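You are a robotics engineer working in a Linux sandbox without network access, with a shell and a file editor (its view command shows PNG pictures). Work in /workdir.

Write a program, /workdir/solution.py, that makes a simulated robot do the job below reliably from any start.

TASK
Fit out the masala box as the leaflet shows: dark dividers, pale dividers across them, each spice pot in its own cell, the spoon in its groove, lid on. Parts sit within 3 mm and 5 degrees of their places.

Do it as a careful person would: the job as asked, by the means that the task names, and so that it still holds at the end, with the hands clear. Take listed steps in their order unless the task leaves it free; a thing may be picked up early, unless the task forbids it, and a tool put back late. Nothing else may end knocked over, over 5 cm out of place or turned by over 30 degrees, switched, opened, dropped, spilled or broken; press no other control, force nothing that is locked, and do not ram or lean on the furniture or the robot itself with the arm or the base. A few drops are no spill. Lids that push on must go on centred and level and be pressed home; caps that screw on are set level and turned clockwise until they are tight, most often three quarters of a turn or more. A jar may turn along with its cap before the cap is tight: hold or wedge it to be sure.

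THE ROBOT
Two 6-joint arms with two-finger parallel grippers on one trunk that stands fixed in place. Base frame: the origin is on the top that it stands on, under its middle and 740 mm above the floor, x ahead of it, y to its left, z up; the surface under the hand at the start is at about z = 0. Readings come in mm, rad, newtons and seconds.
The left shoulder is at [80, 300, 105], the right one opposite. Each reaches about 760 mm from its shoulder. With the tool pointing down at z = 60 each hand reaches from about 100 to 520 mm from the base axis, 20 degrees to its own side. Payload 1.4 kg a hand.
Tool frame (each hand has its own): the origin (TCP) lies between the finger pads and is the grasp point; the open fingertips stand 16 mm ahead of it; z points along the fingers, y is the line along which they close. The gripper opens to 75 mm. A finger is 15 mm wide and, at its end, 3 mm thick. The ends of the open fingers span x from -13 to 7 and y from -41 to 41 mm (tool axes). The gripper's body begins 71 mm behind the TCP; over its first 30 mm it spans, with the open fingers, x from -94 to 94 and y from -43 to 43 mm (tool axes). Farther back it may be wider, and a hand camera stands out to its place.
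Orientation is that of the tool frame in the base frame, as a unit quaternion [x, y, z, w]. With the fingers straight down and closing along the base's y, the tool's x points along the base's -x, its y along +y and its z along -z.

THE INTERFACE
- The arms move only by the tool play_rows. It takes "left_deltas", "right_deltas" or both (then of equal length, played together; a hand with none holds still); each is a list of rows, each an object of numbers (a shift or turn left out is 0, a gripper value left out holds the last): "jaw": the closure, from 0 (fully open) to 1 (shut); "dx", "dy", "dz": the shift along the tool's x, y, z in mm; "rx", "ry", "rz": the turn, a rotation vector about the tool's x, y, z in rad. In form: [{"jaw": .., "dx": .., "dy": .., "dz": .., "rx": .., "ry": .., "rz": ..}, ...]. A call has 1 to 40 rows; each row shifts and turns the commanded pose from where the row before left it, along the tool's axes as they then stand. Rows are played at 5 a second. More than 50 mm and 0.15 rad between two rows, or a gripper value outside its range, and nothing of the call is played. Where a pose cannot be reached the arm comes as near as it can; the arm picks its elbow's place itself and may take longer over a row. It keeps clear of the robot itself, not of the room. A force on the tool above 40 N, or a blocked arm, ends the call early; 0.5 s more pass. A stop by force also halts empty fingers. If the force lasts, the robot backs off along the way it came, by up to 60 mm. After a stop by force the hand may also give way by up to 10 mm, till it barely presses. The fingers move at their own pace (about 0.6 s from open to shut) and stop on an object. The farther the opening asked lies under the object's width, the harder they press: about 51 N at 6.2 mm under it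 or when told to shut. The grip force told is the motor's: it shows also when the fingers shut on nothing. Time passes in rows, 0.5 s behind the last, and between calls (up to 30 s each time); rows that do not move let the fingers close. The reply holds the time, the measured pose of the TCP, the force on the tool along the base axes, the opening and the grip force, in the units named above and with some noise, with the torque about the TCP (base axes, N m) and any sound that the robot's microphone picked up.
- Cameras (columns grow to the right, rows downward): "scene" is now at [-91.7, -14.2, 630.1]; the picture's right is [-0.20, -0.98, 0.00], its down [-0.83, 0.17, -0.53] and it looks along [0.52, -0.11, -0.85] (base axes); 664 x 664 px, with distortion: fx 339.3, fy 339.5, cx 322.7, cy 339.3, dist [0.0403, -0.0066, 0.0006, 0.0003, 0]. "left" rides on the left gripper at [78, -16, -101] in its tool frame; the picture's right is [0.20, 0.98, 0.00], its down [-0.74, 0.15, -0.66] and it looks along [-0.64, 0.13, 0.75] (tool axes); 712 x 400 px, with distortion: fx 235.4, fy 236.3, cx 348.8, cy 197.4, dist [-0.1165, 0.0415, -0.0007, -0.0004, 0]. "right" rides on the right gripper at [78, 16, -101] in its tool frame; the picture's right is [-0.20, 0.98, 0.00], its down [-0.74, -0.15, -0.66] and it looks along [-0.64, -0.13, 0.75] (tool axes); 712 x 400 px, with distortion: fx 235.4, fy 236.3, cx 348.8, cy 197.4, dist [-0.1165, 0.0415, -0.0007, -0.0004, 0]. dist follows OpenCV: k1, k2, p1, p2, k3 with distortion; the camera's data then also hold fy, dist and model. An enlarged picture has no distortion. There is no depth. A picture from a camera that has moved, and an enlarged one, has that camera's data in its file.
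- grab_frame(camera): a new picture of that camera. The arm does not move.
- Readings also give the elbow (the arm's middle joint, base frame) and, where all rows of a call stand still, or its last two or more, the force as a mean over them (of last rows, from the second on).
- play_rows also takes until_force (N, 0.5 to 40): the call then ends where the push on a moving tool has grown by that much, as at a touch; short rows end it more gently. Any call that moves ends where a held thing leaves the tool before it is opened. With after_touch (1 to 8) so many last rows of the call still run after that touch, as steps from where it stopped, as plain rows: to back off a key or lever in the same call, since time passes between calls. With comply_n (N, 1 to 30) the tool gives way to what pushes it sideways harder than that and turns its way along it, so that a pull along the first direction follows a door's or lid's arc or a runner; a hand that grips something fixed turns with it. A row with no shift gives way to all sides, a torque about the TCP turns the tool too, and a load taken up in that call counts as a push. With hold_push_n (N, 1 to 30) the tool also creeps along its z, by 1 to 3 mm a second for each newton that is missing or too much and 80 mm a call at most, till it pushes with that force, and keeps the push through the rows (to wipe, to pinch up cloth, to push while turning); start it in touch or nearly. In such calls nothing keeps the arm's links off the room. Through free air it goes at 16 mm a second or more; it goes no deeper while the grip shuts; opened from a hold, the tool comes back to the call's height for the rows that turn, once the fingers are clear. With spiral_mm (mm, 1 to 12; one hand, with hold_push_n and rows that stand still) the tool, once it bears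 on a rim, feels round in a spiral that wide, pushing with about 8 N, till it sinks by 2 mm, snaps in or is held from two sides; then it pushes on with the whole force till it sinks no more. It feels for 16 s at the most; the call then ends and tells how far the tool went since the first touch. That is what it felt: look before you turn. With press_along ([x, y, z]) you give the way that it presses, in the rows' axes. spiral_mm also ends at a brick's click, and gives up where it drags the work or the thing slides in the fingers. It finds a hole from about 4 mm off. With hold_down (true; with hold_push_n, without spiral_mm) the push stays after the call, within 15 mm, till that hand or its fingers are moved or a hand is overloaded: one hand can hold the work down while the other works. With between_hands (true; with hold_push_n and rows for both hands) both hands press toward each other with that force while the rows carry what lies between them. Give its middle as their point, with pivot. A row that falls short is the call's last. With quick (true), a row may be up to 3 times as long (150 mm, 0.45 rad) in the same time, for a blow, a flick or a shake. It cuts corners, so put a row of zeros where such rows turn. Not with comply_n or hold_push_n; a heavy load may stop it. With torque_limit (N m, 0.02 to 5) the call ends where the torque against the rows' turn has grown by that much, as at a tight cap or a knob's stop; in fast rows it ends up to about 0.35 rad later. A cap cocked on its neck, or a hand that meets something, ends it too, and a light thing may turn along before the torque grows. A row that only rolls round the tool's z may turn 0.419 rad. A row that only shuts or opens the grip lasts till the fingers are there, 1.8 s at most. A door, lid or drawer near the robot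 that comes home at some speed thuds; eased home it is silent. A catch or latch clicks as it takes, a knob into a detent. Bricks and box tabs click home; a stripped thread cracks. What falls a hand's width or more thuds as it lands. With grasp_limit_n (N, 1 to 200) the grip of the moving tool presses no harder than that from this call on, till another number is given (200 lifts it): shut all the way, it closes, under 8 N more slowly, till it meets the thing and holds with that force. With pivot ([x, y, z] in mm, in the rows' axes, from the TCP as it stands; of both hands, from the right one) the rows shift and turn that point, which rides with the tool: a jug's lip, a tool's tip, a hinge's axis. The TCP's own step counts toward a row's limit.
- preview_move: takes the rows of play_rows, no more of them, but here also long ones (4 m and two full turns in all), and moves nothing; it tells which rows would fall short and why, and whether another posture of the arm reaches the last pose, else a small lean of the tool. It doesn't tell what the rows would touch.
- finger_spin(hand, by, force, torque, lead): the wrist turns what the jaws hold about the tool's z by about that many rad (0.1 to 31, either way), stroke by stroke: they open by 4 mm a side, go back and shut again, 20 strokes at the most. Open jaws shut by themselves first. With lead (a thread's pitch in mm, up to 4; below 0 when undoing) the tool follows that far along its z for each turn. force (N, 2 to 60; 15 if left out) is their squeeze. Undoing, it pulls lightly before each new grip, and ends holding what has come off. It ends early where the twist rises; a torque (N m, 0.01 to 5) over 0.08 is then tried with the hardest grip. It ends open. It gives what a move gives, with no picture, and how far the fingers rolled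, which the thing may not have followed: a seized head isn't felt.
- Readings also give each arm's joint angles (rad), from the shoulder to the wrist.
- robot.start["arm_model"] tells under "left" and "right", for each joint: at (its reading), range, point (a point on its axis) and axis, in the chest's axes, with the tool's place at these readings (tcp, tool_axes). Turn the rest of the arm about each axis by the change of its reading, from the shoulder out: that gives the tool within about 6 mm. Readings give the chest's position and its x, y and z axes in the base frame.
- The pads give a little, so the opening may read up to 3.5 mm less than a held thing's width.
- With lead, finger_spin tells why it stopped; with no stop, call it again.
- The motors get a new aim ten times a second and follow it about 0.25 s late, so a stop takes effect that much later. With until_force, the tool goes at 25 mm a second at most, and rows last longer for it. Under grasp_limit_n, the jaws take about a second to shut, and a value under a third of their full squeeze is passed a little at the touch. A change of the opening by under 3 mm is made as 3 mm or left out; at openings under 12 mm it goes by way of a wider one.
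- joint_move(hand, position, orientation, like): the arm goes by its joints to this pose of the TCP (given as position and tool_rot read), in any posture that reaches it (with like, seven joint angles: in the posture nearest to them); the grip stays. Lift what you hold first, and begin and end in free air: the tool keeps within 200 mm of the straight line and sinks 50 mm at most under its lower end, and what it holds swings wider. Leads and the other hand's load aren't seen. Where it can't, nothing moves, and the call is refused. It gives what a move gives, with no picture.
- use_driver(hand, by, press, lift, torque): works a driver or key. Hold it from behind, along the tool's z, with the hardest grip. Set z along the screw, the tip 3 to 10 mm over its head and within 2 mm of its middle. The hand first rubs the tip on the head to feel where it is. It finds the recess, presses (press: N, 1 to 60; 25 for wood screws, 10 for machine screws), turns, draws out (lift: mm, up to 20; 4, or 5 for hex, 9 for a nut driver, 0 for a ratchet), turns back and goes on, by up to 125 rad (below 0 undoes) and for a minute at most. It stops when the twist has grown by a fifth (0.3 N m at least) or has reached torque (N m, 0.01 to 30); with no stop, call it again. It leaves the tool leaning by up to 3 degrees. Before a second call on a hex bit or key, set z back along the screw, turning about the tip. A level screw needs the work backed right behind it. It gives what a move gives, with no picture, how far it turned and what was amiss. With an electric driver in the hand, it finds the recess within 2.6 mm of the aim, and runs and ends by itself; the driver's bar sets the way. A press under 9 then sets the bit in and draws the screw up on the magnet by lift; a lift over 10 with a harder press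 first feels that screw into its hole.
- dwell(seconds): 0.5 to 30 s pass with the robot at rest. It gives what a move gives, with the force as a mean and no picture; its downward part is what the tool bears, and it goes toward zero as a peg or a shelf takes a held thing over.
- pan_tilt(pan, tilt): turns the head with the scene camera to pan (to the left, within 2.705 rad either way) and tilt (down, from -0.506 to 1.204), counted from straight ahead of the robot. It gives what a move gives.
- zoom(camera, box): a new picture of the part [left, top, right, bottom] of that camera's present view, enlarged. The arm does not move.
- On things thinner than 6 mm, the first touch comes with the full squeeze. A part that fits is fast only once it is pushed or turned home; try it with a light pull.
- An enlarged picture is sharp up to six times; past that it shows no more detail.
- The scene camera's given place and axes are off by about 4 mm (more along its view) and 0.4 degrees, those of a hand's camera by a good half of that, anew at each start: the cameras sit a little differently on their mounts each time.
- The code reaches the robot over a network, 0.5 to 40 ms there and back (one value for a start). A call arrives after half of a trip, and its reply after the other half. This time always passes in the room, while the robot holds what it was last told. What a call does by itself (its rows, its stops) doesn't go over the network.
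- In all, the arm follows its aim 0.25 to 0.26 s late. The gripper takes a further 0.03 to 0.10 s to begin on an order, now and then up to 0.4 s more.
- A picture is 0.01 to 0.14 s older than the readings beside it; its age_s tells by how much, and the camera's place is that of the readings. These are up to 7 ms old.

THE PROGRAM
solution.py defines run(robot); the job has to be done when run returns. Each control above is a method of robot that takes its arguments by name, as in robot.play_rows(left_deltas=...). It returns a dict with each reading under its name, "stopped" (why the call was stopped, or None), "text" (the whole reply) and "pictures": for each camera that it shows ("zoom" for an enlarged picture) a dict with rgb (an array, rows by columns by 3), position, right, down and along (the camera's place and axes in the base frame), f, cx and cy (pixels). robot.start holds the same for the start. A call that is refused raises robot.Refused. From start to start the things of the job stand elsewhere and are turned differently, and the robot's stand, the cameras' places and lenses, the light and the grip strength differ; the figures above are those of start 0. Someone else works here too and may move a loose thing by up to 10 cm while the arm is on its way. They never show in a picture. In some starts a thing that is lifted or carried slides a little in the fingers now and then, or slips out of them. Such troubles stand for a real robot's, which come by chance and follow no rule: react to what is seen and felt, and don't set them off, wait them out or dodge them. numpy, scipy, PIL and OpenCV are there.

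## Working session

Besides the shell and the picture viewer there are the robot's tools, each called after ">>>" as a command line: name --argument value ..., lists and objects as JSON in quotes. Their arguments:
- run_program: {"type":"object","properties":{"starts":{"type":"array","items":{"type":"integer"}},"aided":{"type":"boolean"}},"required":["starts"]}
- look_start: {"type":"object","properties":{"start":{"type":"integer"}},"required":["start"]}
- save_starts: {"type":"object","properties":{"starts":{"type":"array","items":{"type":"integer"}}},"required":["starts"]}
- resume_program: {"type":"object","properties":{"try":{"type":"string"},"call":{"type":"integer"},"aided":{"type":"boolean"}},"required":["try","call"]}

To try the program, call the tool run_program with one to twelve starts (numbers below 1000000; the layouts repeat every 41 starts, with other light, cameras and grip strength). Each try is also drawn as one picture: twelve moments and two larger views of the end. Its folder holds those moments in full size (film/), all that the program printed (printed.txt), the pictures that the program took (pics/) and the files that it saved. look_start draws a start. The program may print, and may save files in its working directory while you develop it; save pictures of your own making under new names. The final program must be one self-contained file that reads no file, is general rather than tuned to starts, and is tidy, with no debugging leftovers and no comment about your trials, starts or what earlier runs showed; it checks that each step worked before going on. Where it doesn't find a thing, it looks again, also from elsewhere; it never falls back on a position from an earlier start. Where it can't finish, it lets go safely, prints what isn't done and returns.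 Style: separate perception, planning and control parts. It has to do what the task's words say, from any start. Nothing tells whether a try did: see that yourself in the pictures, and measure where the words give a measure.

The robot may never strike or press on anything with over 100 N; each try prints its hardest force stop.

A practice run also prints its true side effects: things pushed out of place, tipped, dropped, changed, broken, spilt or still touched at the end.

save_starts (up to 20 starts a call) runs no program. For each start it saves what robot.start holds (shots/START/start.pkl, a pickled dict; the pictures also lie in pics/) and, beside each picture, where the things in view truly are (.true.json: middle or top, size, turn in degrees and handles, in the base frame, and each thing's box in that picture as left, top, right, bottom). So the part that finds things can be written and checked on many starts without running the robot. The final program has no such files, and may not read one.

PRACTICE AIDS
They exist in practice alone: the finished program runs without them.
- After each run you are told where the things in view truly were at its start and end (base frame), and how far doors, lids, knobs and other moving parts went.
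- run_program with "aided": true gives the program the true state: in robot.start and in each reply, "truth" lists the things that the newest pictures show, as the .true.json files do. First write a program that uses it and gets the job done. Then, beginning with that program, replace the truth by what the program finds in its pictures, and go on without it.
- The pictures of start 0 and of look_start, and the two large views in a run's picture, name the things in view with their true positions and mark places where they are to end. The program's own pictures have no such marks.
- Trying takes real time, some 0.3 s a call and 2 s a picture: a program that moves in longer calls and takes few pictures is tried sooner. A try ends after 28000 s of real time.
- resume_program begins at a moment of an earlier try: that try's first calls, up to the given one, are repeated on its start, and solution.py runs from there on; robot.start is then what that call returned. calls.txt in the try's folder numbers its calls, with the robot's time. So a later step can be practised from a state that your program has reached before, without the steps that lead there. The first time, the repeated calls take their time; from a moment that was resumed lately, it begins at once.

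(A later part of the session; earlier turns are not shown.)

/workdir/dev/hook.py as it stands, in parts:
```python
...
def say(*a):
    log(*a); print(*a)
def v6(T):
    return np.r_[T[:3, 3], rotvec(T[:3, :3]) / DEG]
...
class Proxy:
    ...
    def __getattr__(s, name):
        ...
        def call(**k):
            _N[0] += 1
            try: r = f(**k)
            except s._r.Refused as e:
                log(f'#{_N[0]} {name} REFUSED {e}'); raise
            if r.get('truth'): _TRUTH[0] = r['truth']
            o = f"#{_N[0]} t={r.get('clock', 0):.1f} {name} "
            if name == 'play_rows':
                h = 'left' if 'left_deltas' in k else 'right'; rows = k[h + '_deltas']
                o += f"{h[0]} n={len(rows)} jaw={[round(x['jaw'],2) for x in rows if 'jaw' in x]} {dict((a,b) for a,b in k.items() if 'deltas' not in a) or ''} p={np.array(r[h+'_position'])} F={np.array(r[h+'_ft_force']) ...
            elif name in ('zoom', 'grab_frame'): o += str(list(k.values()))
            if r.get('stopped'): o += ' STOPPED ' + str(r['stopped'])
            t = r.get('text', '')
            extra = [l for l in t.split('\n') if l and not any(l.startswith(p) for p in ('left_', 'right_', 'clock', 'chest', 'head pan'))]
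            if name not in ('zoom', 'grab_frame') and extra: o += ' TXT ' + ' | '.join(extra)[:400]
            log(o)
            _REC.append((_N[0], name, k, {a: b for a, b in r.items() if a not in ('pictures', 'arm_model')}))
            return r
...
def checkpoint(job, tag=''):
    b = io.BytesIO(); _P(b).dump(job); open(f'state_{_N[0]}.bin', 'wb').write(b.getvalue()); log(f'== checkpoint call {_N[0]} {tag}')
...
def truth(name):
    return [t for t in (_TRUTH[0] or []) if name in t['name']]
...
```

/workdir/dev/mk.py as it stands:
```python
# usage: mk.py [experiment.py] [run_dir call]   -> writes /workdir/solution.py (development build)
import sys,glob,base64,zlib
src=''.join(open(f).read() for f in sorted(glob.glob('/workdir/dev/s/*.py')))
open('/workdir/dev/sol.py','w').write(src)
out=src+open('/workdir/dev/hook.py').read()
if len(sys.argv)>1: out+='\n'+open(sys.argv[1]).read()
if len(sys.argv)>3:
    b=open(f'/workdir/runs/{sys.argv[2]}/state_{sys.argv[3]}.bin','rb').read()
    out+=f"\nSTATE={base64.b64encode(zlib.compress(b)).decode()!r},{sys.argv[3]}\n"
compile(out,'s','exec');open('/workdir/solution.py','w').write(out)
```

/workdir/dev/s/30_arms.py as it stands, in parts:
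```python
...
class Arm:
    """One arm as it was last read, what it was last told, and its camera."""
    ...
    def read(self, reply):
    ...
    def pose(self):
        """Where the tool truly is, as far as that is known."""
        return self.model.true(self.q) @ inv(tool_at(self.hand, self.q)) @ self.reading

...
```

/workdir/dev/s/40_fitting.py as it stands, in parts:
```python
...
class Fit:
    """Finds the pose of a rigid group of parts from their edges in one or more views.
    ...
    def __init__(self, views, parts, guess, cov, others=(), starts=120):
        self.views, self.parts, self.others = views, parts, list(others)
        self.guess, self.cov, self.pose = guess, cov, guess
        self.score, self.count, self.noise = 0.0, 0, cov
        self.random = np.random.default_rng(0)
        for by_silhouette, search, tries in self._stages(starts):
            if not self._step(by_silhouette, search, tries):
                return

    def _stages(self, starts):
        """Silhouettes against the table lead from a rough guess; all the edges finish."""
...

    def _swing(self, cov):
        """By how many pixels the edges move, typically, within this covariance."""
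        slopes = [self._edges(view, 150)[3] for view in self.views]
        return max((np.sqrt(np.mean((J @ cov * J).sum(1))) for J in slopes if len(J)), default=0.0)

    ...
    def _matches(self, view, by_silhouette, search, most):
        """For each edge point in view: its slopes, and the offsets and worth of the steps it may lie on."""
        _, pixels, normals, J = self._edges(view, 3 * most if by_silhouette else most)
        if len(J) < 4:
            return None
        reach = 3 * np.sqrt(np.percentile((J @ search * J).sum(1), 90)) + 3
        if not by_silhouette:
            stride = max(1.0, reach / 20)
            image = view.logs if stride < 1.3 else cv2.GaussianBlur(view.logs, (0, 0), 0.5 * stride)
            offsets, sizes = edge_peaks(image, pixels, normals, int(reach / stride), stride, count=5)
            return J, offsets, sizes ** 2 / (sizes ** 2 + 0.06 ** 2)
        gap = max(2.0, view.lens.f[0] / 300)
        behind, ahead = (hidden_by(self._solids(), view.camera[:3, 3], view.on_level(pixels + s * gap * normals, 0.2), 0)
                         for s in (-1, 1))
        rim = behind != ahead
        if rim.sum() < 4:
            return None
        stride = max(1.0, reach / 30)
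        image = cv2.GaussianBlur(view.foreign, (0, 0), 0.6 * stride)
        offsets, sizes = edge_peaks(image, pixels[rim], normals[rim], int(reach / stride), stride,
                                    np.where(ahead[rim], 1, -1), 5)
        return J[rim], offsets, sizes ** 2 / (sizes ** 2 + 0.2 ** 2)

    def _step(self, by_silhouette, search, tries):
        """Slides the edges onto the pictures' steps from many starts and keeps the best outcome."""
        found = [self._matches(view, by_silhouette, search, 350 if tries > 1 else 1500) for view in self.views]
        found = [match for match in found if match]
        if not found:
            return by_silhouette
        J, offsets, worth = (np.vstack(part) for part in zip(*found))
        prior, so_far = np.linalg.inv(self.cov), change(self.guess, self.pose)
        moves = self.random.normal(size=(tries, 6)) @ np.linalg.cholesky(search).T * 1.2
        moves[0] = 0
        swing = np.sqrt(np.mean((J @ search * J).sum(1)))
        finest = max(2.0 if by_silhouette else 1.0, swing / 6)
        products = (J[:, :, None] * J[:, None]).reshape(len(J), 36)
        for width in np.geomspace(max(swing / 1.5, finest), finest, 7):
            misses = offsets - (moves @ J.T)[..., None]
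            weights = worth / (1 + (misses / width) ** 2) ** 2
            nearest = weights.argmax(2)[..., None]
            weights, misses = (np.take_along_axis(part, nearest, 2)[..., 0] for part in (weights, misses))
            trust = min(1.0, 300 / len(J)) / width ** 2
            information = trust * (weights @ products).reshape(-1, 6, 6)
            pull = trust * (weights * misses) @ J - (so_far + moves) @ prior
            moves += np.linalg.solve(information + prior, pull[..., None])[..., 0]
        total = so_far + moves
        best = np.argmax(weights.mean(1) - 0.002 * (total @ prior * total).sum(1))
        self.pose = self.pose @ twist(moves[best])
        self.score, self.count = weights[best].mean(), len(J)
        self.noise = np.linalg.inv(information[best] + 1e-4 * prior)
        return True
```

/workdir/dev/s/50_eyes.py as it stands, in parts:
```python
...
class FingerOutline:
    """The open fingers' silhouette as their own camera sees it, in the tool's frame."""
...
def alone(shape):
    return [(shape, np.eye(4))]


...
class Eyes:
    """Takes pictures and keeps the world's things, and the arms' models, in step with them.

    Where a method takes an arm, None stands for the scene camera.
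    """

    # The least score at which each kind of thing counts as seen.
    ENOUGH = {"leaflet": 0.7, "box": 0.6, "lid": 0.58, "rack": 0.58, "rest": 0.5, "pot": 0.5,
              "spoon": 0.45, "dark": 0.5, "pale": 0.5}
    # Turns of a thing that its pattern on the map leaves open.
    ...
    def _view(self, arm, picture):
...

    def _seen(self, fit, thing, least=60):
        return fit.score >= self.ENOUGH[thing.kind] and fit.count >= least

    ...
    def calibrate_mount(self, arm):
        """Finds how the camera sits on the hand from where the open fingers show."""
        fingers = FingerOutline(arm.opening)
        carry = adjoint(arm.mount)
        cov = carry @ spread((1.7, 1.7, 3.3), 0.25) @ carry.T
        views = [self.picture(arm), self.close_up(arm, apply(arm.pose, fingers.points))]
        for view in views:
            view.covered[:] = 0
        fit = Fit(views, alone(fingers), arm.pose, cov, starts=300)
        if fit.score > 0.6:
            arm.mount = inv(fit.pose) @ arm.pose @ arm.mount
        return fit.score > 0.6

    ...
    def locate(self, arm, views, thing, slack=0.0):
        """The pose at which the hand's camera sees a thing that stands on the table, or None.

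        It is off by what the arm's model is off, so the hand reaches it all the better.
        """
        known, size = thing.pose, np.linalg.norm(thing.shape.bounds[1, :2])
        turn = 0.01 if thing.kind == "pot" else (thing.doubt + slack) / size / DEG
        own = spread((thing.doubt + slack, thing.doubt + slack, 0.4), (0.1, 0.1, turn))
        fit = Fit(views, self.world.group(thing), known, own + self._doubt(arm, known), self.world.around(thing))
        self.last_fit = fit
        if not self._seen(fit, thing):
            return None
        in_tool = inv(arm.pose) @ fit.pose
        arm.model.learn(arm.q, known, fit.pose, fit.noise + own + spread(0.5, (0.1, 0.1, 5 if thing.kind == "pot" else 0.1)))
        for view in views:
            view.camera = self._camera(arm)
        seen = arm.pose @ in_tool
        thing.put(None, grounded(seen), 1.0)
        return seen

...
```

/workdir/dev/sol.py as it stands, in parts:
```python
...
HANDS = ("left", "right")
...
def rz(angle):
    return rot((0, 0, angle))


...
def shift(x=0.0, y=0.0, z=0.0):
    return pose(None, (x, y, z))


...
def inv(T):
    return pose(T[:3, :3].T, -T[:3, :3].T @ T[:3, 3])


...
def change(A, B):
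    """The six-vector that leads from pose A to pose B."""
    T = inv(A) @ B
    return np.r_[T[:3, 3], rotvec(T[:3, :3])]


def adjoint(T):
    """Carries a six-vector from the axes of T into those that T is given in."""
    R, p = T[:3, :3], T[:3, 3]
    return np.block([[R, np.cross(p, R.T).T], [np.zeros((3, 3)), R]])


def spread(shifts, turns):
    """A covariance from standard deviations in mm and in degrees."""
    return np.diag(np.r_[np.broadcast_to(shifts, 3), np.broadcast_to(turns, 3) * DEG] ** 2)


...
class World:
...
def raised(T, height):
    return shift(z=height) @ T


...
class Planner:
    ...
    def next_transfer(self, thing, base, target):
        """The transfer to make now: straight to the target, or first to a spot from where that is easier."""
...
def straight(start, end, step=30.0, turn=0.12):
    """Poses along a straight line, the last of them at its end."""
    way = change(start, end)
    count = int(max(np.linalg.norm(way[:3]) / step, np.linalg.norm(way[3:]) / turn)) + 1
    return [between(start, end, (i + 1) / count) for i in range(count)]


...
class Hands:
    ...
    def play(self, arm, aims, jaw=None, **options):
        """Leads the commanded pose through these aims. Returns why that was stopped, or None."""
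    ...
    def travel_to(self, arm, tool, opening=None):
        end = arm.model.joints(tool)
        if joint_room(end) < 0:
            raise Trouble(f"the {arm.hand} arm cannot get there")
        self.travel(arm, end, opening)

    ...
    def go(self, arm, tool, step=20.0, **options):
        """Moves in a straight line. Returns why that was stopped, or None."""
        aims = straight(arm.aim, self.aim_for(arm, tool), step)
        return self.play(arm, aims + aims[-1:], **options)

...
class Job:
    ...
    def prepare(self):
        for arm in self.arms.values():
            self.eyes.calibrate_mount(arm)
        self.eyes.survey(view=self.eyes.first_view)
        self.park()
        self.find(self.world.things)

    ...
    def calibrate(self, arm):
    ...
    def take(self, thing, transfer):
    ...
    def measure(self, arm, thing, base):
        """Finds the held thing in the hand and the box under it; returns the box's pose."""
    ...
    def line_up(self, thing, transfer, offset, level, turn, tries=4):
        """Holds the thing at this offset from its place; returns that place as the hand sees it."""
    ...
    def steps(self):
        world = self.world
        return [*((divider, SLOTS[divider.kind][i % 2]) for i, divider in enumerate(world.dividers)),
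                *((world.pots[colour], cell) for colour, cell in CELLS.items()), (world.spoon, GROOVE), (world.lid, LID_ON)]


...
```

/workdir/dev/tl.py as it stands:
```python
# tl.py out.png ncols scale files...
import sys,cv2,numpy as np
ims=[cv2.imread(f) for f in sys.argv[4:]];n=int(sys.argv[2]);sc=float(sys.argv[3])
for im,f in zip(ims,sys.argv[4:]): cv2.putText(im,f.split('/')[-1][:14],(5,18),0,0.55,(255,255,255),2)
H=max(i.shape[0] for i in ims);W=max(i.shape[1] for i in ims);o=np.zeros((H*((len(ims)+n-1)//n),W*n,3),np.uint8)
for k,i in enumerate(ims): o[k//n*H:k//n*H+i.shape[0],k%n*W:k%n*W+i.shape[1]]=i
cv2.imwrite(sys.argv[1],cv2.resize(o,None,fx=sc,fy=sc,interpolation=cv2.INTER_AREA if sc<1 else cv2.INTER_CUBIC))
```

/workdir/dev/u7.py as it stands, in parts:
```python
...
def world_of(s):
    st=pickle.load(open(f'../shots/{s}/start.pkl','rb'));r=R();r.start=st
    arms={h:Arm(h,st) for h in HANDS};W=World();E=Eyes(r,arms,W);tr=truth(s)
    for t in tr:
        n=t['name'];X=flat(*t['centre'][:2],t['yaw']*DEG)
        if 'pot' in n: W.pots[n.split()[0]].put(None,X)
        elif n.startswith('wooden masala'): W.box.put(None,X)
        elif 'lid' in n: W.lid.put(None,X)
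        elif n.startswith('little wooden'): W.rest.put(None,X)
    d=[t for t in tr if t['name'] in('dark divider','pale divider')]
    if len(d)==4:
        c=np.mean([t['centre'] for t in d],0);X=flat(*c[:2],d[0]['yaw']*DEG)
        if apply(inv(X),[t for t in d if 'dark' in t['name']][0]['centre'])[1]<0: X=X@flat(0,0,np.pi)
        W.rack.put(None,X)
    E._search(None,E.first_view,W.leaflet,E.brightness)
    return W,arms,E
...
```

View /workdir/dev/a.png

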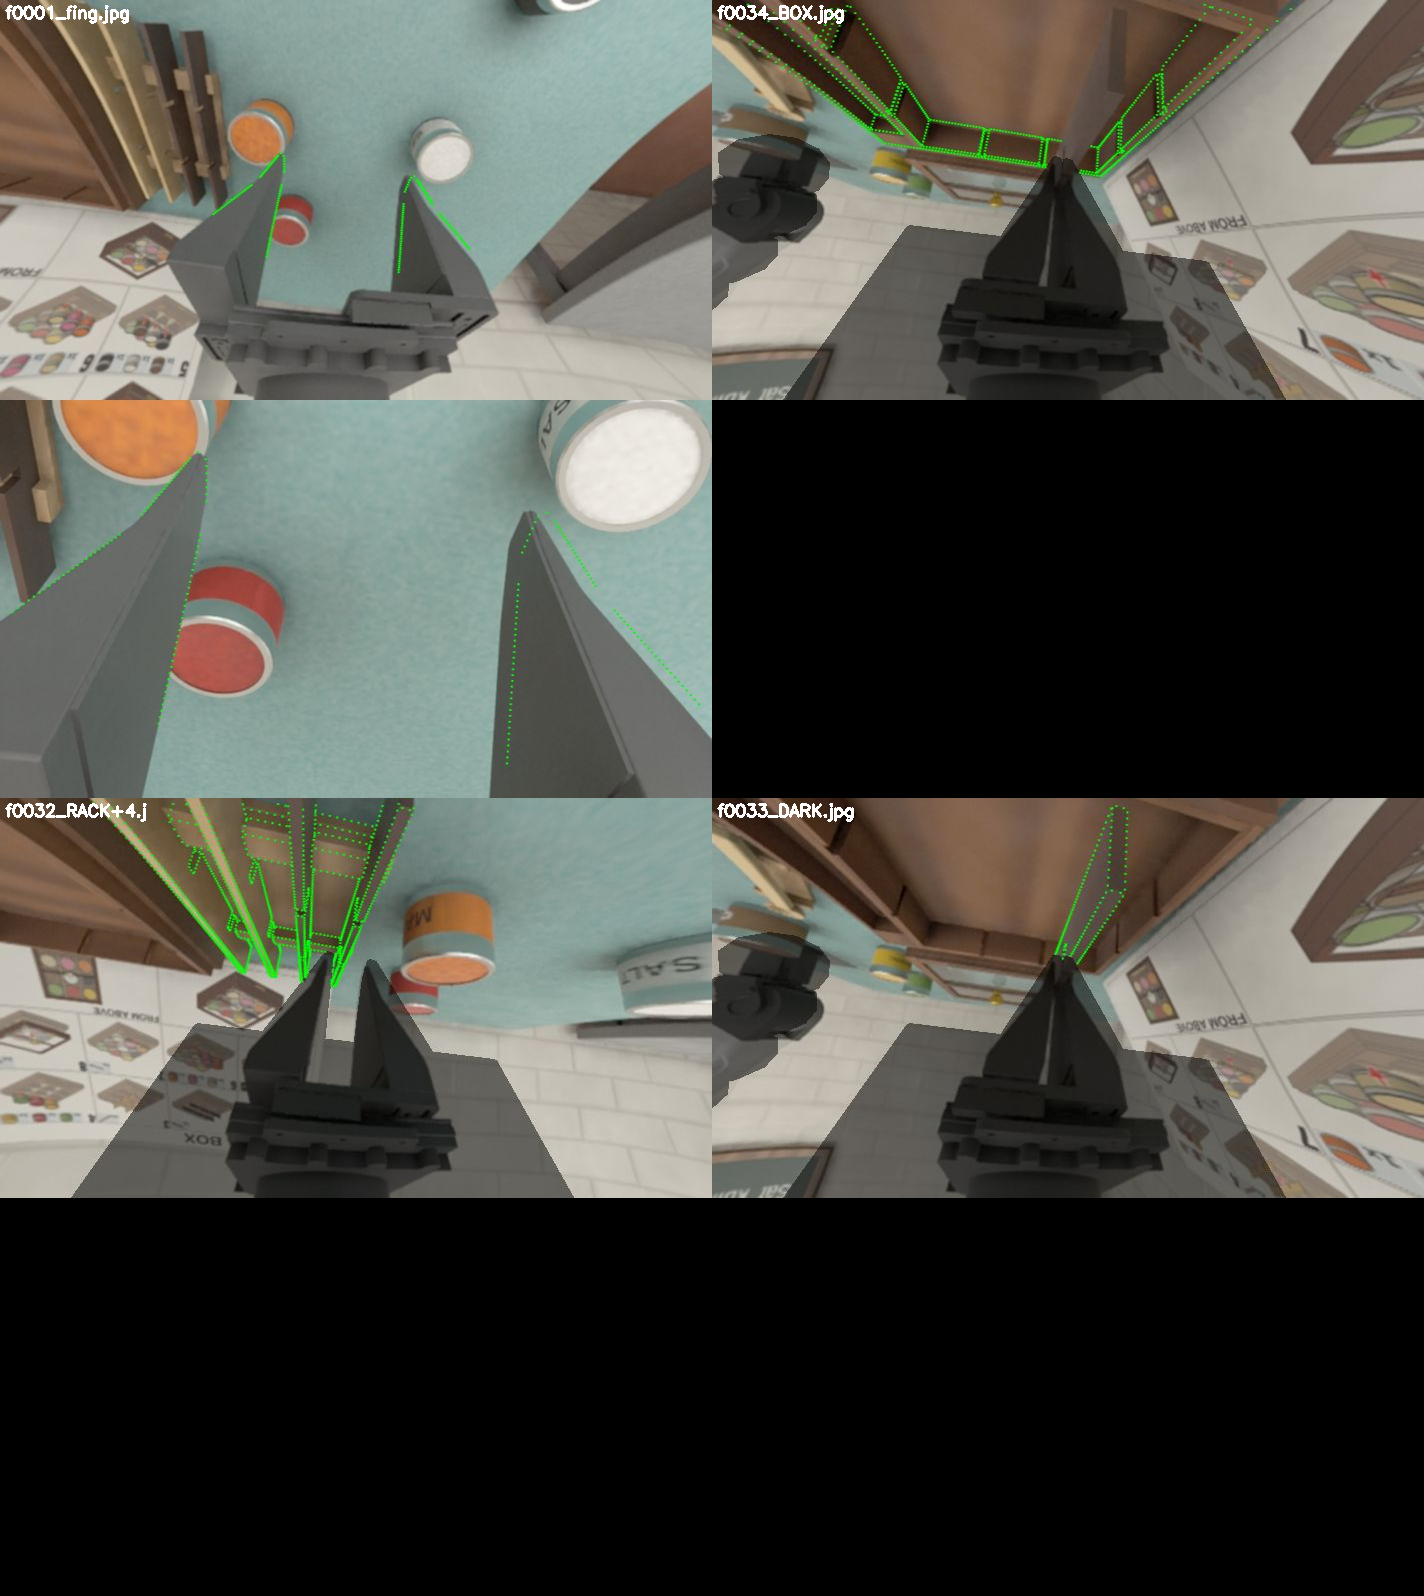

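```bash
cd /workdir/dev; python3 - <<'EOF'
p='s/40_fitting.py';s=open(p).read()
a=s.index("        for by_silhouette, search, tries in self._stages(starts):");b=s.index("    def _swing(self, cov):")
s=s[:a]+'''        # Silhouettes against the table lead from a rough guess; all the edges finish.
        search = cov
        for _ in range(2 if self._swing(cov) > 7 else 0):
            if self._step(True, search, starts):
                search = search / 6
        while self._swing(search) > 5 and self._step(False, search, starts):
            search = search / 4
        for narrower, tries in ((1, starts), (16, starts // 6), (100, 1)):
            if not self._step(False, search / narrower, tries):
                self.score = 0.0

'''+s[b:]
s=s.replace("            return by_silhouette\n","            return False\n")
s=s.replace('''        if rim.sum() < 4:
            return None''','''        if rim.sum() < 25:
            return None''')
open(p,'w').write(s)
p='s/50_eyes.py';s=open(p).read()
s=s.replace('''    def _seen(self, fit, thing, least=60):
        return fit.score >= self.ENOUGH[thing.kind] and fit.count >= least''','''    def _seen(self, fit, thing, least=60, ease=0.0):
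        return fit.score >= self.ENOUGH[thing.kind] - ease and fit.count >= least''')
s=s.replace("        if not self._seen(fit, thing):\n            return None\n        in_tool","        if not self._seen(fit, thing, ease=0.18):\n            return None\n        in_tool")
open(p,'w').write(s)
EOF
python3 mk.py; cat > u8.py <<'EOF'
from tt import *
class R: pass
for s in range(40):
    st=pickle.load(open(f'../shots/{s}/start.pkl','rb'));r=R();r.start=st
    arms={h:Arm(h,st) for h in HANDS};W=World();E=Eyes(r,arms,W);o=f'{s}'
    for h,arm in arms.items():
        v=E._view(arm,st['pictures'][h]);v.covered[:]=0
        carry=adjoint(arm.mount);cov=carry@spread((2,2,3.5),0.25)@carry.T
        f=Fit([v],alone(FingerOutline(arm.opening)),arm.pose,cov,starts=300)
        m=inv(f.pose)@arm.pose@arm.mount
        o+=f"  {f.score:.2f} {np.round(change(arm.mount,m)*[1,1,1,57,57,57],1)}"
    print(o)
EOF
python3 u8.py
```

```text
0  0.93 [-1.5 -1.2  2.5  0.1 -0.   0.1]  0.80 [ 0.3 -0.4  4.6  0.1  0.   0.2]
1  0.91 [ 1.1  1.   3.6 -0.1  0.  -0.1]  0.85 [-0.1  0.4 -0.7 -0.1 -0.   0.1]
2  0.89 [ 2.2  1.1  0.6 -0.2  0.1  0. ]  0.90 [-1.4 -3.3  2.5  0.   0.   0.1]
3  0.95 [ 0.9 -1.   2.6 -0.   0.1  0. ]  0.86 [-2.9  0.8 -5.3  0.  -0.1  0.2]
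4  0.94 [ 0.3  0.1 -2.9  0.1  0.1  0.1]  0.83 [ 0.7 -1.5 -1.6  0.1  0.1  0.2]
5  0.95 [-1.4 -0.2 -1.3 -0.  -0.1  0. ]  0.85 [ 1.1  0.7  0.8 -0.1  0.   0.1]
6  0.79 [ 3.4  1.8  3.3 -0.1 -0.  -0.2]  0.87 [-0.9 -3.2  2.9 -0.  -0.1  0. ]
7  0.91 [ 3.4  2.   0.1 -0.   0.1  0.1]  0.83 [-2.2  0.9 -0.9 -0.  -0.1  0.1]
8  0.90 [ 2.3 -0.2 -5.3  0.1  0.1 -0.1]  0.83 [-0.8  0.9 -2.6 -0.   0.   0.2]
9  0.87 [1.2 1.5 3.2 0.1 0.1 0.2]  0.87 [ 2.1  2.8  1.  -0.1  0.1  0.2]
10  0.96 [ 0.9 -2.6 -2.1  0.1 -0.  -0.1]  0.79 [-0.6  1.3 -1.1 -0.  -0.  -0.1]
11  0.87 [0.4 1.4 6.9 0.2 0.1 0.2]  0.87 [ 1.  -2.6  0.3  0.   0.1  0.2]
12  0.83 [ 0.1 -0.2 -3.5  0.3 -0.1 -0.3]  0.83 [ 1.4 -1.3  3.9  0.   0.   0.1]
13  0.92 [ 2.7  0.7 -1.9  0.   0.2  0.1]  0.84 [ 3.  -1.2  1.2  0.   0.1  0.1]
14  0.92 [ 1.2  0.2 -4.  -0.   0.  -0. ]  0.88 [-0.5  3.3 -0.5 -0.1  0.   0. ]
15  0.92 [ 1.5 -0.5  4.5  0.2  0.1 -0.1]  0.76 [ 1.6 -1.9  4.6 -0.2  0.1  0. ]
16  0.90 [ 4.7 -2.8 -1.2  0.1  0.2 -0. ]  0.83 [-0.2 -0.1  0.2  0.  -0.  -0. ]
17  0.96 [ 0.4  1.3 -0.8 -0.   0.  -0. ]  0.90 [-3.  -3.2  1.5  0.1 -0.2  0.1]
18  0.86 [-0.8 -2.1  2.  -0.1 -0.1  0.1]  0.92 [-0.9  0.3 -0.  -0.1 -0.   0.1]
19  0.87 [2.3 1.  4.9 0.  0.1 0. ]  0.83 [ 0.2 -2.6 -3.6 -0.   0.   0.2]
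20  0.89 [ 0.3  1.6 -2.2 -0.   0.   0.1]  0.84 [-0.2 -1.5  1.8  0.1  0.2  0.3]
21  0.91 [ 1.1 -0.4 -0.9  0.1 -0.  -0.1]  0.80 [ 1.8  0.9 -2.8  0.1  0.2  0.2]
22  0.95 [ 2.3 -1.4  2.9  0.   0.  -0.1]  0.80 [ 0.2  0.3  1.2  0.1  0.1 -0. ]
23  0.96 [-0.3 -1.9  0.4  0.1 -0.   0. ]  0.91 [-0.2  0.7 -1.5 -0.1 -0.  -0.1]
24  0.94 [ 0.3  3.   3.4  0.   0.  -0.1]  0.86 [-0.7  1.7 -1.9 -0.1 -0.1 -0. ]
25  0.96 [-1.3 -0.  -1.6  0.  -0.1 -0. ]  0.91 [-1.4  0.7  3.  -0.2 -0.1  0. ]
26  0.85 [ 1.7  1.4  0.   0.1 -0.  -0.2]  0.93 [ 1.4  0.1 -4.7 -0.  -0.  -0.1]
27  0.75 [-0.1 -2.6  2.   0.   0.  -0.2]  0.92 [ 2.6  1.9  4.1 -0.1  0.  -0.1]
28  0.96 [ 3.3 -0.2 -3.1 -0.1  0.2  0.1]  0.80 [-1.6  0.3  0.6  0.  -0.1  0.1]
29  0.78 [ 0.8  0.6 -0.6  0.  -0.1 -0.2]  0.91 [ 0.3 -0.5 -2.6 -0.1  0.   0.1]
30  0.94 [ 3.5  1.5 -8.1  0.   0.1 -0. ]  0.90 [ 0.7 -0.1 -1.7 -0.1  0.   0.1]
31  0.92 [ 2.3  1.5 -0.9 -0.   0.1 -0.1]  0.81 [ 1.6 -1.5  3.9 -0.1  0.1 -0.1]
32  0.88 [-0.7 -2.   7.4  0.  -0.1 -0.1]  0.83 [-0.2  0.6  2.4 -0.1 -0.  -0. ]
33  0.85 [ 2.3 -0.5  5.2 -0.1  0.1 -0. ]  0.88 [ 1.2  1.6  4.6 -0.1  0.  -0. ]
34  0.89 [ 0.4  0.1 -1.9  0.   0.1  0.2]  0.85 [-0.3  1.7  0.5  0.   0.   0.1]
35  0.92 [ 0.6  2.   1.1 -0.1  0.1  0.2]  0.87 [-2.1 -0.6  3.4 -0.1 -0.1  0. ]
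36  0.89 [ 0.   2.3  3.  -0.1  0.1  0.1]  0.85 [-1.1  1.8 -4.2 -0.1  0.   0.1]
37  0.88 [ 0.3  1.3 -0.1  0.  -0.   0.1]  0.89 [-1.8 -0.5 -2.6 -0.  -0.1  0.1]
38  0.85 [ 1.   1.9  2.3 -0.1  0.1 -0.1]  0.89 [ 0.9  2.9 -3.9 -0.1  0.   0.1]
39  0.85 [ 0.8  0.5  0.5 -0.1  0.   0.1]  0.93 [-1.5 -1.2 -2.1 -0.   0.   0.2]
```

```bash
cd /workdir/dev; sed -i 's/spread((1.7, 1.7, 3.3), 0.25)/spread((2, 2, 3.5), 0.25)/' s/50_eyes.py
python3 - <<'EOF'
p='hook.py';s=open(p).read()
s=s.replace("('left_', 'right_', 'clock', 'chest', 'head pan')","('left_', 'right_', 'clock', 'chest', 'head pan', 'left joints allow', 'right joints allow')")
open(p,'w').write(s)
EOF
cat > x/j2.py <<'EOF'
def rel(job, thing, tr, tag):
    goal = job.measure(tr.arm, thing, tr.base) @ tr.target
    b = truth('wooden masala box'); d = [t for t in truth(thing.kind) if abs(t['centre'][1] - thing.pose[1, 3]) < 20]
    say(tag, v6(inv(goal) @ thing.pose), 'F', tr.arm.force, 'box', b and (b[0]['centre'], b[0]['yaw']), d and (d[0]['centre'][2], d[0]['tilt']), 'inhand', v6(inv(inv(tr.grip)) @ thing.place))
    return goal
def experiment(robot):
    job = Job(robot); job.prepare(); H = job.hands
    thing, target = job.steps()[0]
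    tr = job.planner.next_transfer(thing, job.world.box, target); arm = tr.arm
    job.calibrate(arm)
    job.take(thing, tr); job.tr = tr; job.thing = thing
    H.travel_to(arm, raised(tr.goal @ inv(thing.place), 48))
    job.line_up(thing, tr, shift(z=33), 0.5, 0.4)
    checkpoint(job, 'lined')
    for k in range(3):
        goal = job.line_up(thing, tr, shift(z=33), 0.5, 0.3)
        goal = rel(job, thing, tr, 'lined')
        H.go(arm, goal @ shift(z=23) @ inv(thing.place), 2); goal = rel(job, thing, tr, 'down10')
        H.play(arm, straight(arm.aim, raised(arm.aim, -5), 2)); goal = rel(job, thing, tr, 'more5')
        c = arm.aim @ thing.place
        path = [c @ pose(rz(0), (0.6 * r * np.cos(a), r * np.sin(a), 0)) @ inv(thing.place) for a, r in zip(np.arange(20) * 1.1, np.linspace(1, 3, 20))] + [arm.aim]
        H.play(arm, path); goal = rel(job, thing, tr, 'wiggled')
        H.play(arm, straight(arm.aim, raised(arm.aim, -15), 3)); goal = rel(job, thing, tr, 'more15')
        H.go(arm, goal @ shift(z=36) @ inv(thing.place), 6)
    for k in range(3):
        goal = job.line_up(thing, tr, shift(z=33), 0.5, 0.3)
        goal = rel(job, thing, tr, 'lined')
        H.play(arm, [arm.aim] * 3, hold_push_n=8, spiral_mm=4, press_along=(arm.pose[:3, :3].T @ (0, 0, -1)).tolist())
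        say(H.reply['stopped'], H.reply['text'].split('\n')[0][:300]); goal = rel(job, thing, tr, 'spiral')
        H.play(arm, straight(arm.aim, raised(arm.aim, 40), 6))
EOF
python3 mk.py x/j2.py
```

```text
(no output)
```

>>> run_program --starts '[8]' --aided true

```text
start 8: the program ran to its end; ended at 123 s after 109 calls; force stops 0; side effects: masala low1 is still touched; picture: runs/011_start8/film.png
truly, at the start (base frame, mm): wooden masala box middle [428.0, -52.0, 17.0], turned -93.0 degrees; dark divider middle [429.0, 161.0, 19.0], turned -2.0 degrees; pale divider middle [427.0, 105.0, 19.0], turned -2.0 degrees; dark divider middle [428.0, 133.0, 19.0], turned -2.0 degrees; pale divider middle [426.0, 77.0, 19.0], turned -2.0 degrees; yellow turmeric pot middle [250.0, -260.0, 21.0], turned 113.0 degrees; red chilli pot middle [526.0, 243.0, 21.0], turned 79.0 degrees; green cardamom pot middle [231.0, -383.0, 21.0], turned -96.0 degrees; black mustard pot middle [269.0, 420.0, 21.0], turned -159.0 degrees; white salt pot middle [408.0, 385.0, 21.0], turned 4.0 degrees; brown cumin pot middle [149.0, -192.0, 21.0], turned -122.0 degrees; orange mace pot middle [417.0, 217.0, 21.0], turned -2.0 degrees; pink rose petal pot middle [125.0, 99.0, 21.0], turned -112.0 degrees; beige sesame pot middle [269.0, 126.0, 21.0], turned 12.0 degrees; little wooden spice spoon middle [247.0, -96.0, 16.0], turned -124.0 degrees; glazed masala box lid middle [405.0, -294.0, 28.0], turned -4.0 degrees
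truly, at the end (base frame, mm): wooden masala box middle [431.0, -52.0, 17.0], turned -92.0 degrees; dark divider middle [479.0, -57.0, 33.0], turned -94.0 degrees; pale divider middle [427.0, 107.0, 19.0], turned -2.0 degrees; dark divider middle [428.0, 135.0, 19.0], turned -2.0 degrees; pale divider middle [426.0, 79.0, 19.0], turned -2.0 degrees; yellow turmeric pot middle [250.0, -260.0, 21.0], turned 113.0 degrees; red chilli pot middle [526.0, 243.0, 21.0], turned 79.0 degrees; green cardamom pot middle [231.0, -383.0, 21.0], turned -96.0 degrees; black mustard pot middle [269.0, 420.0, 21.0], turned -159.0 degrees; brown cumin pot middle [149.0, -192.0, 21.0], turned -122.0 degrees; orange mace pot middle [417.0, 217.0, 21.0], turned -2.0 degrees; pink rose petal pot middle [125.0, 99.0, 21.0], turned -112.0 degrees; beige sesame pot middle [269.0, 126.0, 21.0], turned 12.0 degrees; little wooden spice spoon middle [247.0, -96.0, 16.0], turned -124.0 degrees; glazed masala box lid middle [405.0, -294.0, 28.0], turned -4.0 degrees; leaflet middle [664.0, -50.0, 133.0], turned -90.0 degrees
3.0) (35.0, 1) inhand [-0.4 -0.1  2.6  0.1 -0.8 -0.6]
more15 [ 1.2  0.   1.8 -0.3 -0.  -0.4] F [-4.5  3.2  0.2] box ([428.0, -52.0, 17.0], -93.0) (20.0, 1) inhand [-0.5 -0.2  2.5  0.  -0.8 -0.6]
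lined [ 0.2 -0.4 33.9 -0.1  0.  -0.2] F [-1.1  1.3 -1.2] box ([428.0, -52.0, 17.0], -93.0) (52.0, 1) inhand [-0.6 -0.1  2.6  0.1 -0.8 -0.5]
down10 [ 0.3 -0.5 21.6  0.1  0.   0.1] F [ 6.9 -4.1  1. ] box ([428.0, -52.0, 17.0], -93.0) (40.0, 1) inhand [-0.4 -0.1  2.6  0.1 -0.8 -0.5]
more5 [ 0.4 -0.4 16.9 -0.   0.   0. ] F [ 5.4 -2.6  1.3] box ([428.0, -52.0, 17.0], -92.0) (35.0, 1) inhand [-0.4 -0.1  2.5  0.1 -0.8 -0.6]
wiggled [ 0.5 -0.7 17.4  0.   0.3 -0.2] F [ 9.9 -6.4  2.6] box ([428.0, -51.0, 17.0], -92.0) (36.0, 1) inhand [-0.4 -0.   2.4  0.2 -0.7 -0.6]
more15 [ 0.4 -0.6  4.3 -0.   0.2 -0.2] F [ 0.4 -0.7  0.8] box ([428.0, -51.0, 17.0], -92.0) (22.0, 1) inhand [-0.5 -0.1  2.5  0.1 -0.8 -0.6]
lined [-0.4 -0.  33.1  0.2 -0.1  0.1] F [ 1.4 -0.1  0.6] box ([428.0, -51.0, 17.0], -92.0) (51.0, 1) inhand [-0.8 -0.1  2.9  0.2 -0.8 -0.5]
down10 [ 0.2 -0.2 23.2  0.   0.   0. ] F [-2.3  1.4 -0.3] box ([428.0, -51.0, 17.0], -92.0) (41.0, 1) inhand [-0.7 -0.2  2.8  0.2 -0.7 -0.6]
more5 [ 0.3 -0.3 18.6 -0.1 -0.   0. ] F [ 2.  -1.   1.4] box ([428.0, -51.0, 17.0], -92.0) (37.0, 1) inhand [-0.5 -0.1  2.7  0.2 -0.8 -0.6]
wiggled [ 0.5 -0.9 15.1 -0.2  0.1 -0.3] F [ 4.5 -2.6  1.1] box ([428.0, -51.0, 17.0], -92.0) (33.0, 1) inhand [-0.4 -0.1  2.7  0.2 -0.8 -0.6]
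more15 [ 1.2  0.2  1.9 -0.2 -0.  -0.4] F [ 4.6 -2.1  1.6] box ([428.0, -51.0, 17.0], -92.0) (20.0, 1) inhand [-0.4 -0.1  2.6  0.2 -0.8 -0.6]
lined [-0.6  0.2 30.  -0.  -0.3  0.4] F [ 0.4 -0.8  0.1] box ([428.0, -50.0, 17.0], -92.0) (48.0, 0) inhand [-0.9 -0.2  3.1  0.1 -1.1 -0.4]
None clock: 123.3
Traceback (most recent call last):
  File "solution.py", line 1656, in run
    try: globals().get('experiment', _run)(r)
         ~~~~~~~~~~~~~~~~~~~~~~~~~~~~~~~~~^^^
  File "solution.py", line 1689, in experiment
    say(H.reply['stopped'], H.reply['text'].split('\n')[0][:300]); goal = rel(job, thing, tr, 'spiral')
                                                                          ~~~^^^^^^^^^^^^^^^^^^^^^^^^^^
  File "solution.py", line 1662, in rel
    goal = job.measure(tr.arm, thing, tr.base) @ tr.target
           ~~~~~~~~~~~^^^^^^^^^^^^^^^^^^^^^^^^
  File "solution.py", line 1521, in measure
    raise Trouble(f"the {base.name} is not where it was")
<run_path>.Trouble: the box is not where it was

calls 109 real 188s
```

```bash
cd /workdir/runs/011_start8; cat printed.txt | cut -c1-150 | head -8; sed -n '/>> take/,$p' log.txt | grep -v grab_frame | cut -c1-200 | head -42; tail -20 log.txt | cut -c1-600 | head -8; python3 /workdir/dev/tl.py /workdir/dev/a.png 2 1 $(ls f*.jpg | tail -4)
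```

```text
lined [ 0.7 -0.6 31.2 -0.1 -0.1 -0.2] F [ 2.1 -2.1  1.1] box ([428.0, -52.0, 17.0], -93.0) (49.0, 1) inhand [-0.7 -0.1  2.6  0.1 -0.7 -0.5]
down10 [ 0.5 -0.8 20.8 -0.2  0.1 -0.1] F [-6.3  3.5 -1.9] box ([428.0, -52.0, 17.0], -93.0) (39.0, 1) inhand [-0.5 -0.1  2.6  0.1 -0.8 -0.5]
more5 [ 0.6 -0.7 15.8 -0.4 -0.1 -0.2] F [ 2.6 -1.6  0.4] box ([428.0, -52.0, 17.0], -93.0) (34.0, 1) inhand [-0.4 -0.   2.7  0.1 -0.9 -0.5]
wiggled [ 1.  -0.4 16.9 -0.3 -0.  -0.3] F [ 1.3 -1.2  1. ] box ([428.0, -52.0, 17.0], -93.0) (35.0, 1) inhand [-0.4 -0.1  2.6  0.1 -0.8 -0.6]
more15 [ 1.2  0.   1.8 -0.3 -0.  -0.4] F [-4.5  3.2  0.2] box ([428.0, -52.0, 17.0], -93.0) (20.0, 1) inhand [-0.5 -0.2  2.5  0.  -0.8 -0.6]
lined [ 0.2 -0.4 33.9 -0.1  0.  -0.2] F [-1.1  1.3 -1.2] box ([428.0, -52.0, 17.0], -93.0) (52.0, 1) inhand [-0.6 -0.1  2.6  0.1 -0.8 -0.5]
down10 [ 0.3 -0.5 21.6  0.1  0.   0.1] F [ 6.9 -4.1  1. ] box ([428.0, -52.0, 17.0], -93.0) (40.0, 1) inhand [-0.4 -0.1  2.6  0.1 -0.8 -0.5]
more5 [ 0.4 -0.4 16.9 -0.   0.   0. ] F [ 5.4 -2.6  1.3] box ([428.0, -52.0, 17.0], -92.0) (35.0, 1) inhand [-0.4 -0.1  2.5  0.1 -0.8 -0.6]
>> take dark divider [left tilt 36 cost 9.6]
#36 t=39.4 play_rows l n=19 jaw=[0.71]  p=[424.4 154.8  88.2] F=[ 0.8 -1.6  2.1] op=22.5 g=0.1
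   fit31 RACK+4 sc=0.63 n=1194 moved=[-0.8  1.7 -0.9  0.1  0.1  0.5] at=[425.1 124.   -0.9  -0.9   0.2]
#38 t=40.7 play_rows l n=3 jaw=[]  p=[424.7 155.8  70.8] F=[ 0.1 -0.7  1.5] op=22.5 g=0.0
#39 t=41.6 play_rows l n=2 jaw=[]  p=[424.4 157.2  64.3] F=[-1.6  0.6 -0.2] op=22.5 g=0.1
   fit32 RACK+4 sc=0.64 n=1260 moved=[ 0.1 -0.5 -0.9  0.   0.1 -0.1] at=[426.3 122.6  -0.9  -1.    0.1]
#41 t=42.9 play_rows l n=3 jaw=[]  p=[424.7 156.7  42.6] F=[-0.8 -0.6  0.9] op=22.5 g=0.0
#42 t=43.8 play_rows l n=2 jaw=[]  p=[424.5 156.6  39. ] F=[ 0.5 -0.2  0.6] op=22.5 g=0.0
#43 t=44.8 play_rows l n=1 jaw=[1.0]  p=[424.5 156.5  39. ] F=[-0.4  0.4  1. ] op=3.1 g=52.7
#44 t=46.1 play_rows l n=4 jaw=[]  p=[422.4 157.5  80.1] F=[ 0.1  0.7 -1.5] op=3.1 g=53.2
#45 t=50.6 play_rows l n=20 jaw=[]  p=[471.9 -54.4  91.5] F=[12.7 -6.   3.5] op=3.1 g=53.8
>> line_up dark divider [left tilt 36 cost 9.6]   
   fit33 DARK sc=0.75 n=126 moved=[-0.9  0.2  0.7 -0.1 -0.6 -0.3] at=[473.4 -50.7  58.2 -92.5   0.9]
   fit34 BOX sc=0.70 n=775 moved=[ 2.6 -0.8 -1.1 -0.  -0.1 -0.2] at=[425.9 -52.   -1.1 -92.7   0.1]
#47 t=51.9 play_rows l n=3 jaw=[]  p=[468.7 -58.5  68.9] F=[ 1.8 -1.5  1.6] op=3.1 g=52.7
   fit35 DARK sc=0.74 n=126 moved=[ 0.   0.   0.1 -0.1 -0.1  0. ] at=[469.8 -53.8  36.4 -93.1   0.7]
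   fit36 BOX sc=0.64 n=796 moved=[-0.3 -0.4 -0.9 -0.1 -0.2  0.1] at=[425.9 -51.4  -0.9 -92.6   0.2]
#49 t=53.0 play_rows l n=2 jaw=[]  p=[469.3 -57.5  66.2] F=[ 4.1 -2.1  0.2] op=3.1 g=53.3
   fit37 DARK sc=0.75 n=126 moved=[-0.   0.   0.1  0.  -0.1  0. ] at=[470.5 -52.8  34.2 -92.7   0.6]
   fit38 BOX sc=0.65 n=806 moved=[-0.6  0.5 -0.1 -0.1 -0.1  0. ] at=[426.5 -51.   -0.1 -92.6   0.2]
#51 t=54.1 play_rows l n=2 jaw=[]  p=[470.2 -58.   72.2] F=[-1.4  0.7 -1.4] op=3.1 g=52.6
   fit39 DARK sc=0.75 n=126 moved=[ 0. -0.  0. -0. -0. -0.] at=[471.6 -53.6  40.2 -92.8   0.2]
   fit40 BOX sc=0.67 n=786 moved=[-0.4 -0.3 -0.3 -0.1 -0.1 -0.1] at=[426.1 -50.7  -0.3 -92.6   0.1]
#53 t=55.2 play_rows l n=2 jaw=[]  p=[469.3 -57.6  68.6] F=[ 3.2 -0.9  0.8] op=3.1 g=52.9
   fit41 DARK sc=0.74 n=126 moved=[-0.1 -0.   0.  -0.   0.1 -0. ] at=[470.5 -53.   36.7 -92.7   0.2]
   fit42 BOX sc=0.65 n=795 moved=[ 0.2 -0.  -0.4 -0.1 -0.1  0.1] at=[426.1 -51.   -0.4 -92.5   0.1]
== checkpoint call 54 lined
>> line_up dark divider [left tilt 36 cost 9.6]   
   fit43 DARK sc=0.74 n=126 moved=[ 0. -0. -0.  0. -0. -0.] at=[470.5 -53.1  36.7 -92.7   0.2]
   fit44 BOX sc=0.65 n=795 moved=[ 0.   0.  -0.3 -0.1 -0.1  0. ] at=[426.1 -51.   -0.3 -92.5   0.1]
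#56 t=56.5 play_rows l n=2 jaw=[]  p=[469.5 -57.   69.2] F=[ 1.5 -1.2 -0.7] op=3.1 g=53.1
   fit45 DARK sc=0.75 n=126 moved=[-0.   0.   0.1  0.  -0.   0. ] at=[470.9 -52.5  37.4 -92.3   0.1]
   fit46 BOX sc=0.66 n=800 moved=[-0.   0.2 -0.2 -0.1 -0.   0.1] at=[426.2 -51.   -0.2 -92.5   0.1]
#58 t=57.6 play_rows l n=2 jaw=[]  p=[470.9 -57.5  76.4] F=[-1.1  1.7 -1.1] op=3.1 g=53.0
   fit47 DARK sc=0.76 n=126 moved=[ 0.  -0.1 -0.1  0.   0.  -0. ] at=[472.5 -53.1  44.5 -92.4   0.6]
   fit48 BOX sc=0.66 n=781 moved=[ 0.1  0.2 -0.3 -0.  -0.  -0.1] at=[426.4 -51.   -0.3 -92.6   0. ]
#60 t=58.7 play_rows l n=2 jaw=[]  p=[470.4 -57.4  73.6] F=[ 1.  -0.2  0.6] op=3.1 g=52.3
   fit49 DARK sc=0.76 n=126 moved=[ 0.1  0.1 -0.   0.  -0.1  0. ] at=[471.8 -53.2  41.8 -92.7   0.4]
   fit50 BOX sc=0.68 n=779 moved=[-0.3  0.5 -0.4 -0.  -0.2  0.1] at=[426.9 -50.7  -0.4 -92.5   0.2]
#62 t=59.8 play_rows l n=2 jaw=[]  p=[470.3 -57.   68.7] F=[ 2.1 -2.1  1.1] op=3.1 g=53.1
   fit51 DARK sc=0.74 n=126 moved=[-0. -0. -0. -0.  0. -0.] at=[471.4 -52.7  36.9 -92.7   0.1]
   fit52 BOX sc=0.65 n=793 moved=[-0.6  0.2 -0.2 -0.  -0.   0. ] at=[427.1 -50.2  -0.2 -92.5   0. ]
#108 t=123.3 play_rows l n=3 jaw=[] {'hold_push_n': 8, 'spiral_mm': 4, 'press_along': [0.5763338450348799, 0.003055080856886644, 0.8172086426049769]} p=[476.3 -55.6  47.4] F=[ 3.6 -4.4 12.3] op=3.2 g=52.9 TXT the left tool went since the first touch: [0.3, 0.1, -1.6]
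None clock: 123.3
#109 t=0.0 grab_frame ['left']
   fit101 DARK sc=0.64 n=58 moved=[ 0.1  0.1 -0.   0.1 -0.4  0.1] at=[479.2 -55.8  16.8 -94.5  11.5]
   fit102 BOX sc=0.35 n=813 moved=[-1.4  0.4 -2.  -0.1 -0.2 -0.4] at=[427.5 -47.2  -2.  -91.9   0.2]
!! TROUBLE the box is not where it was
Traceback (most recent call last):
  File "solution.py", line 1656, in run
```

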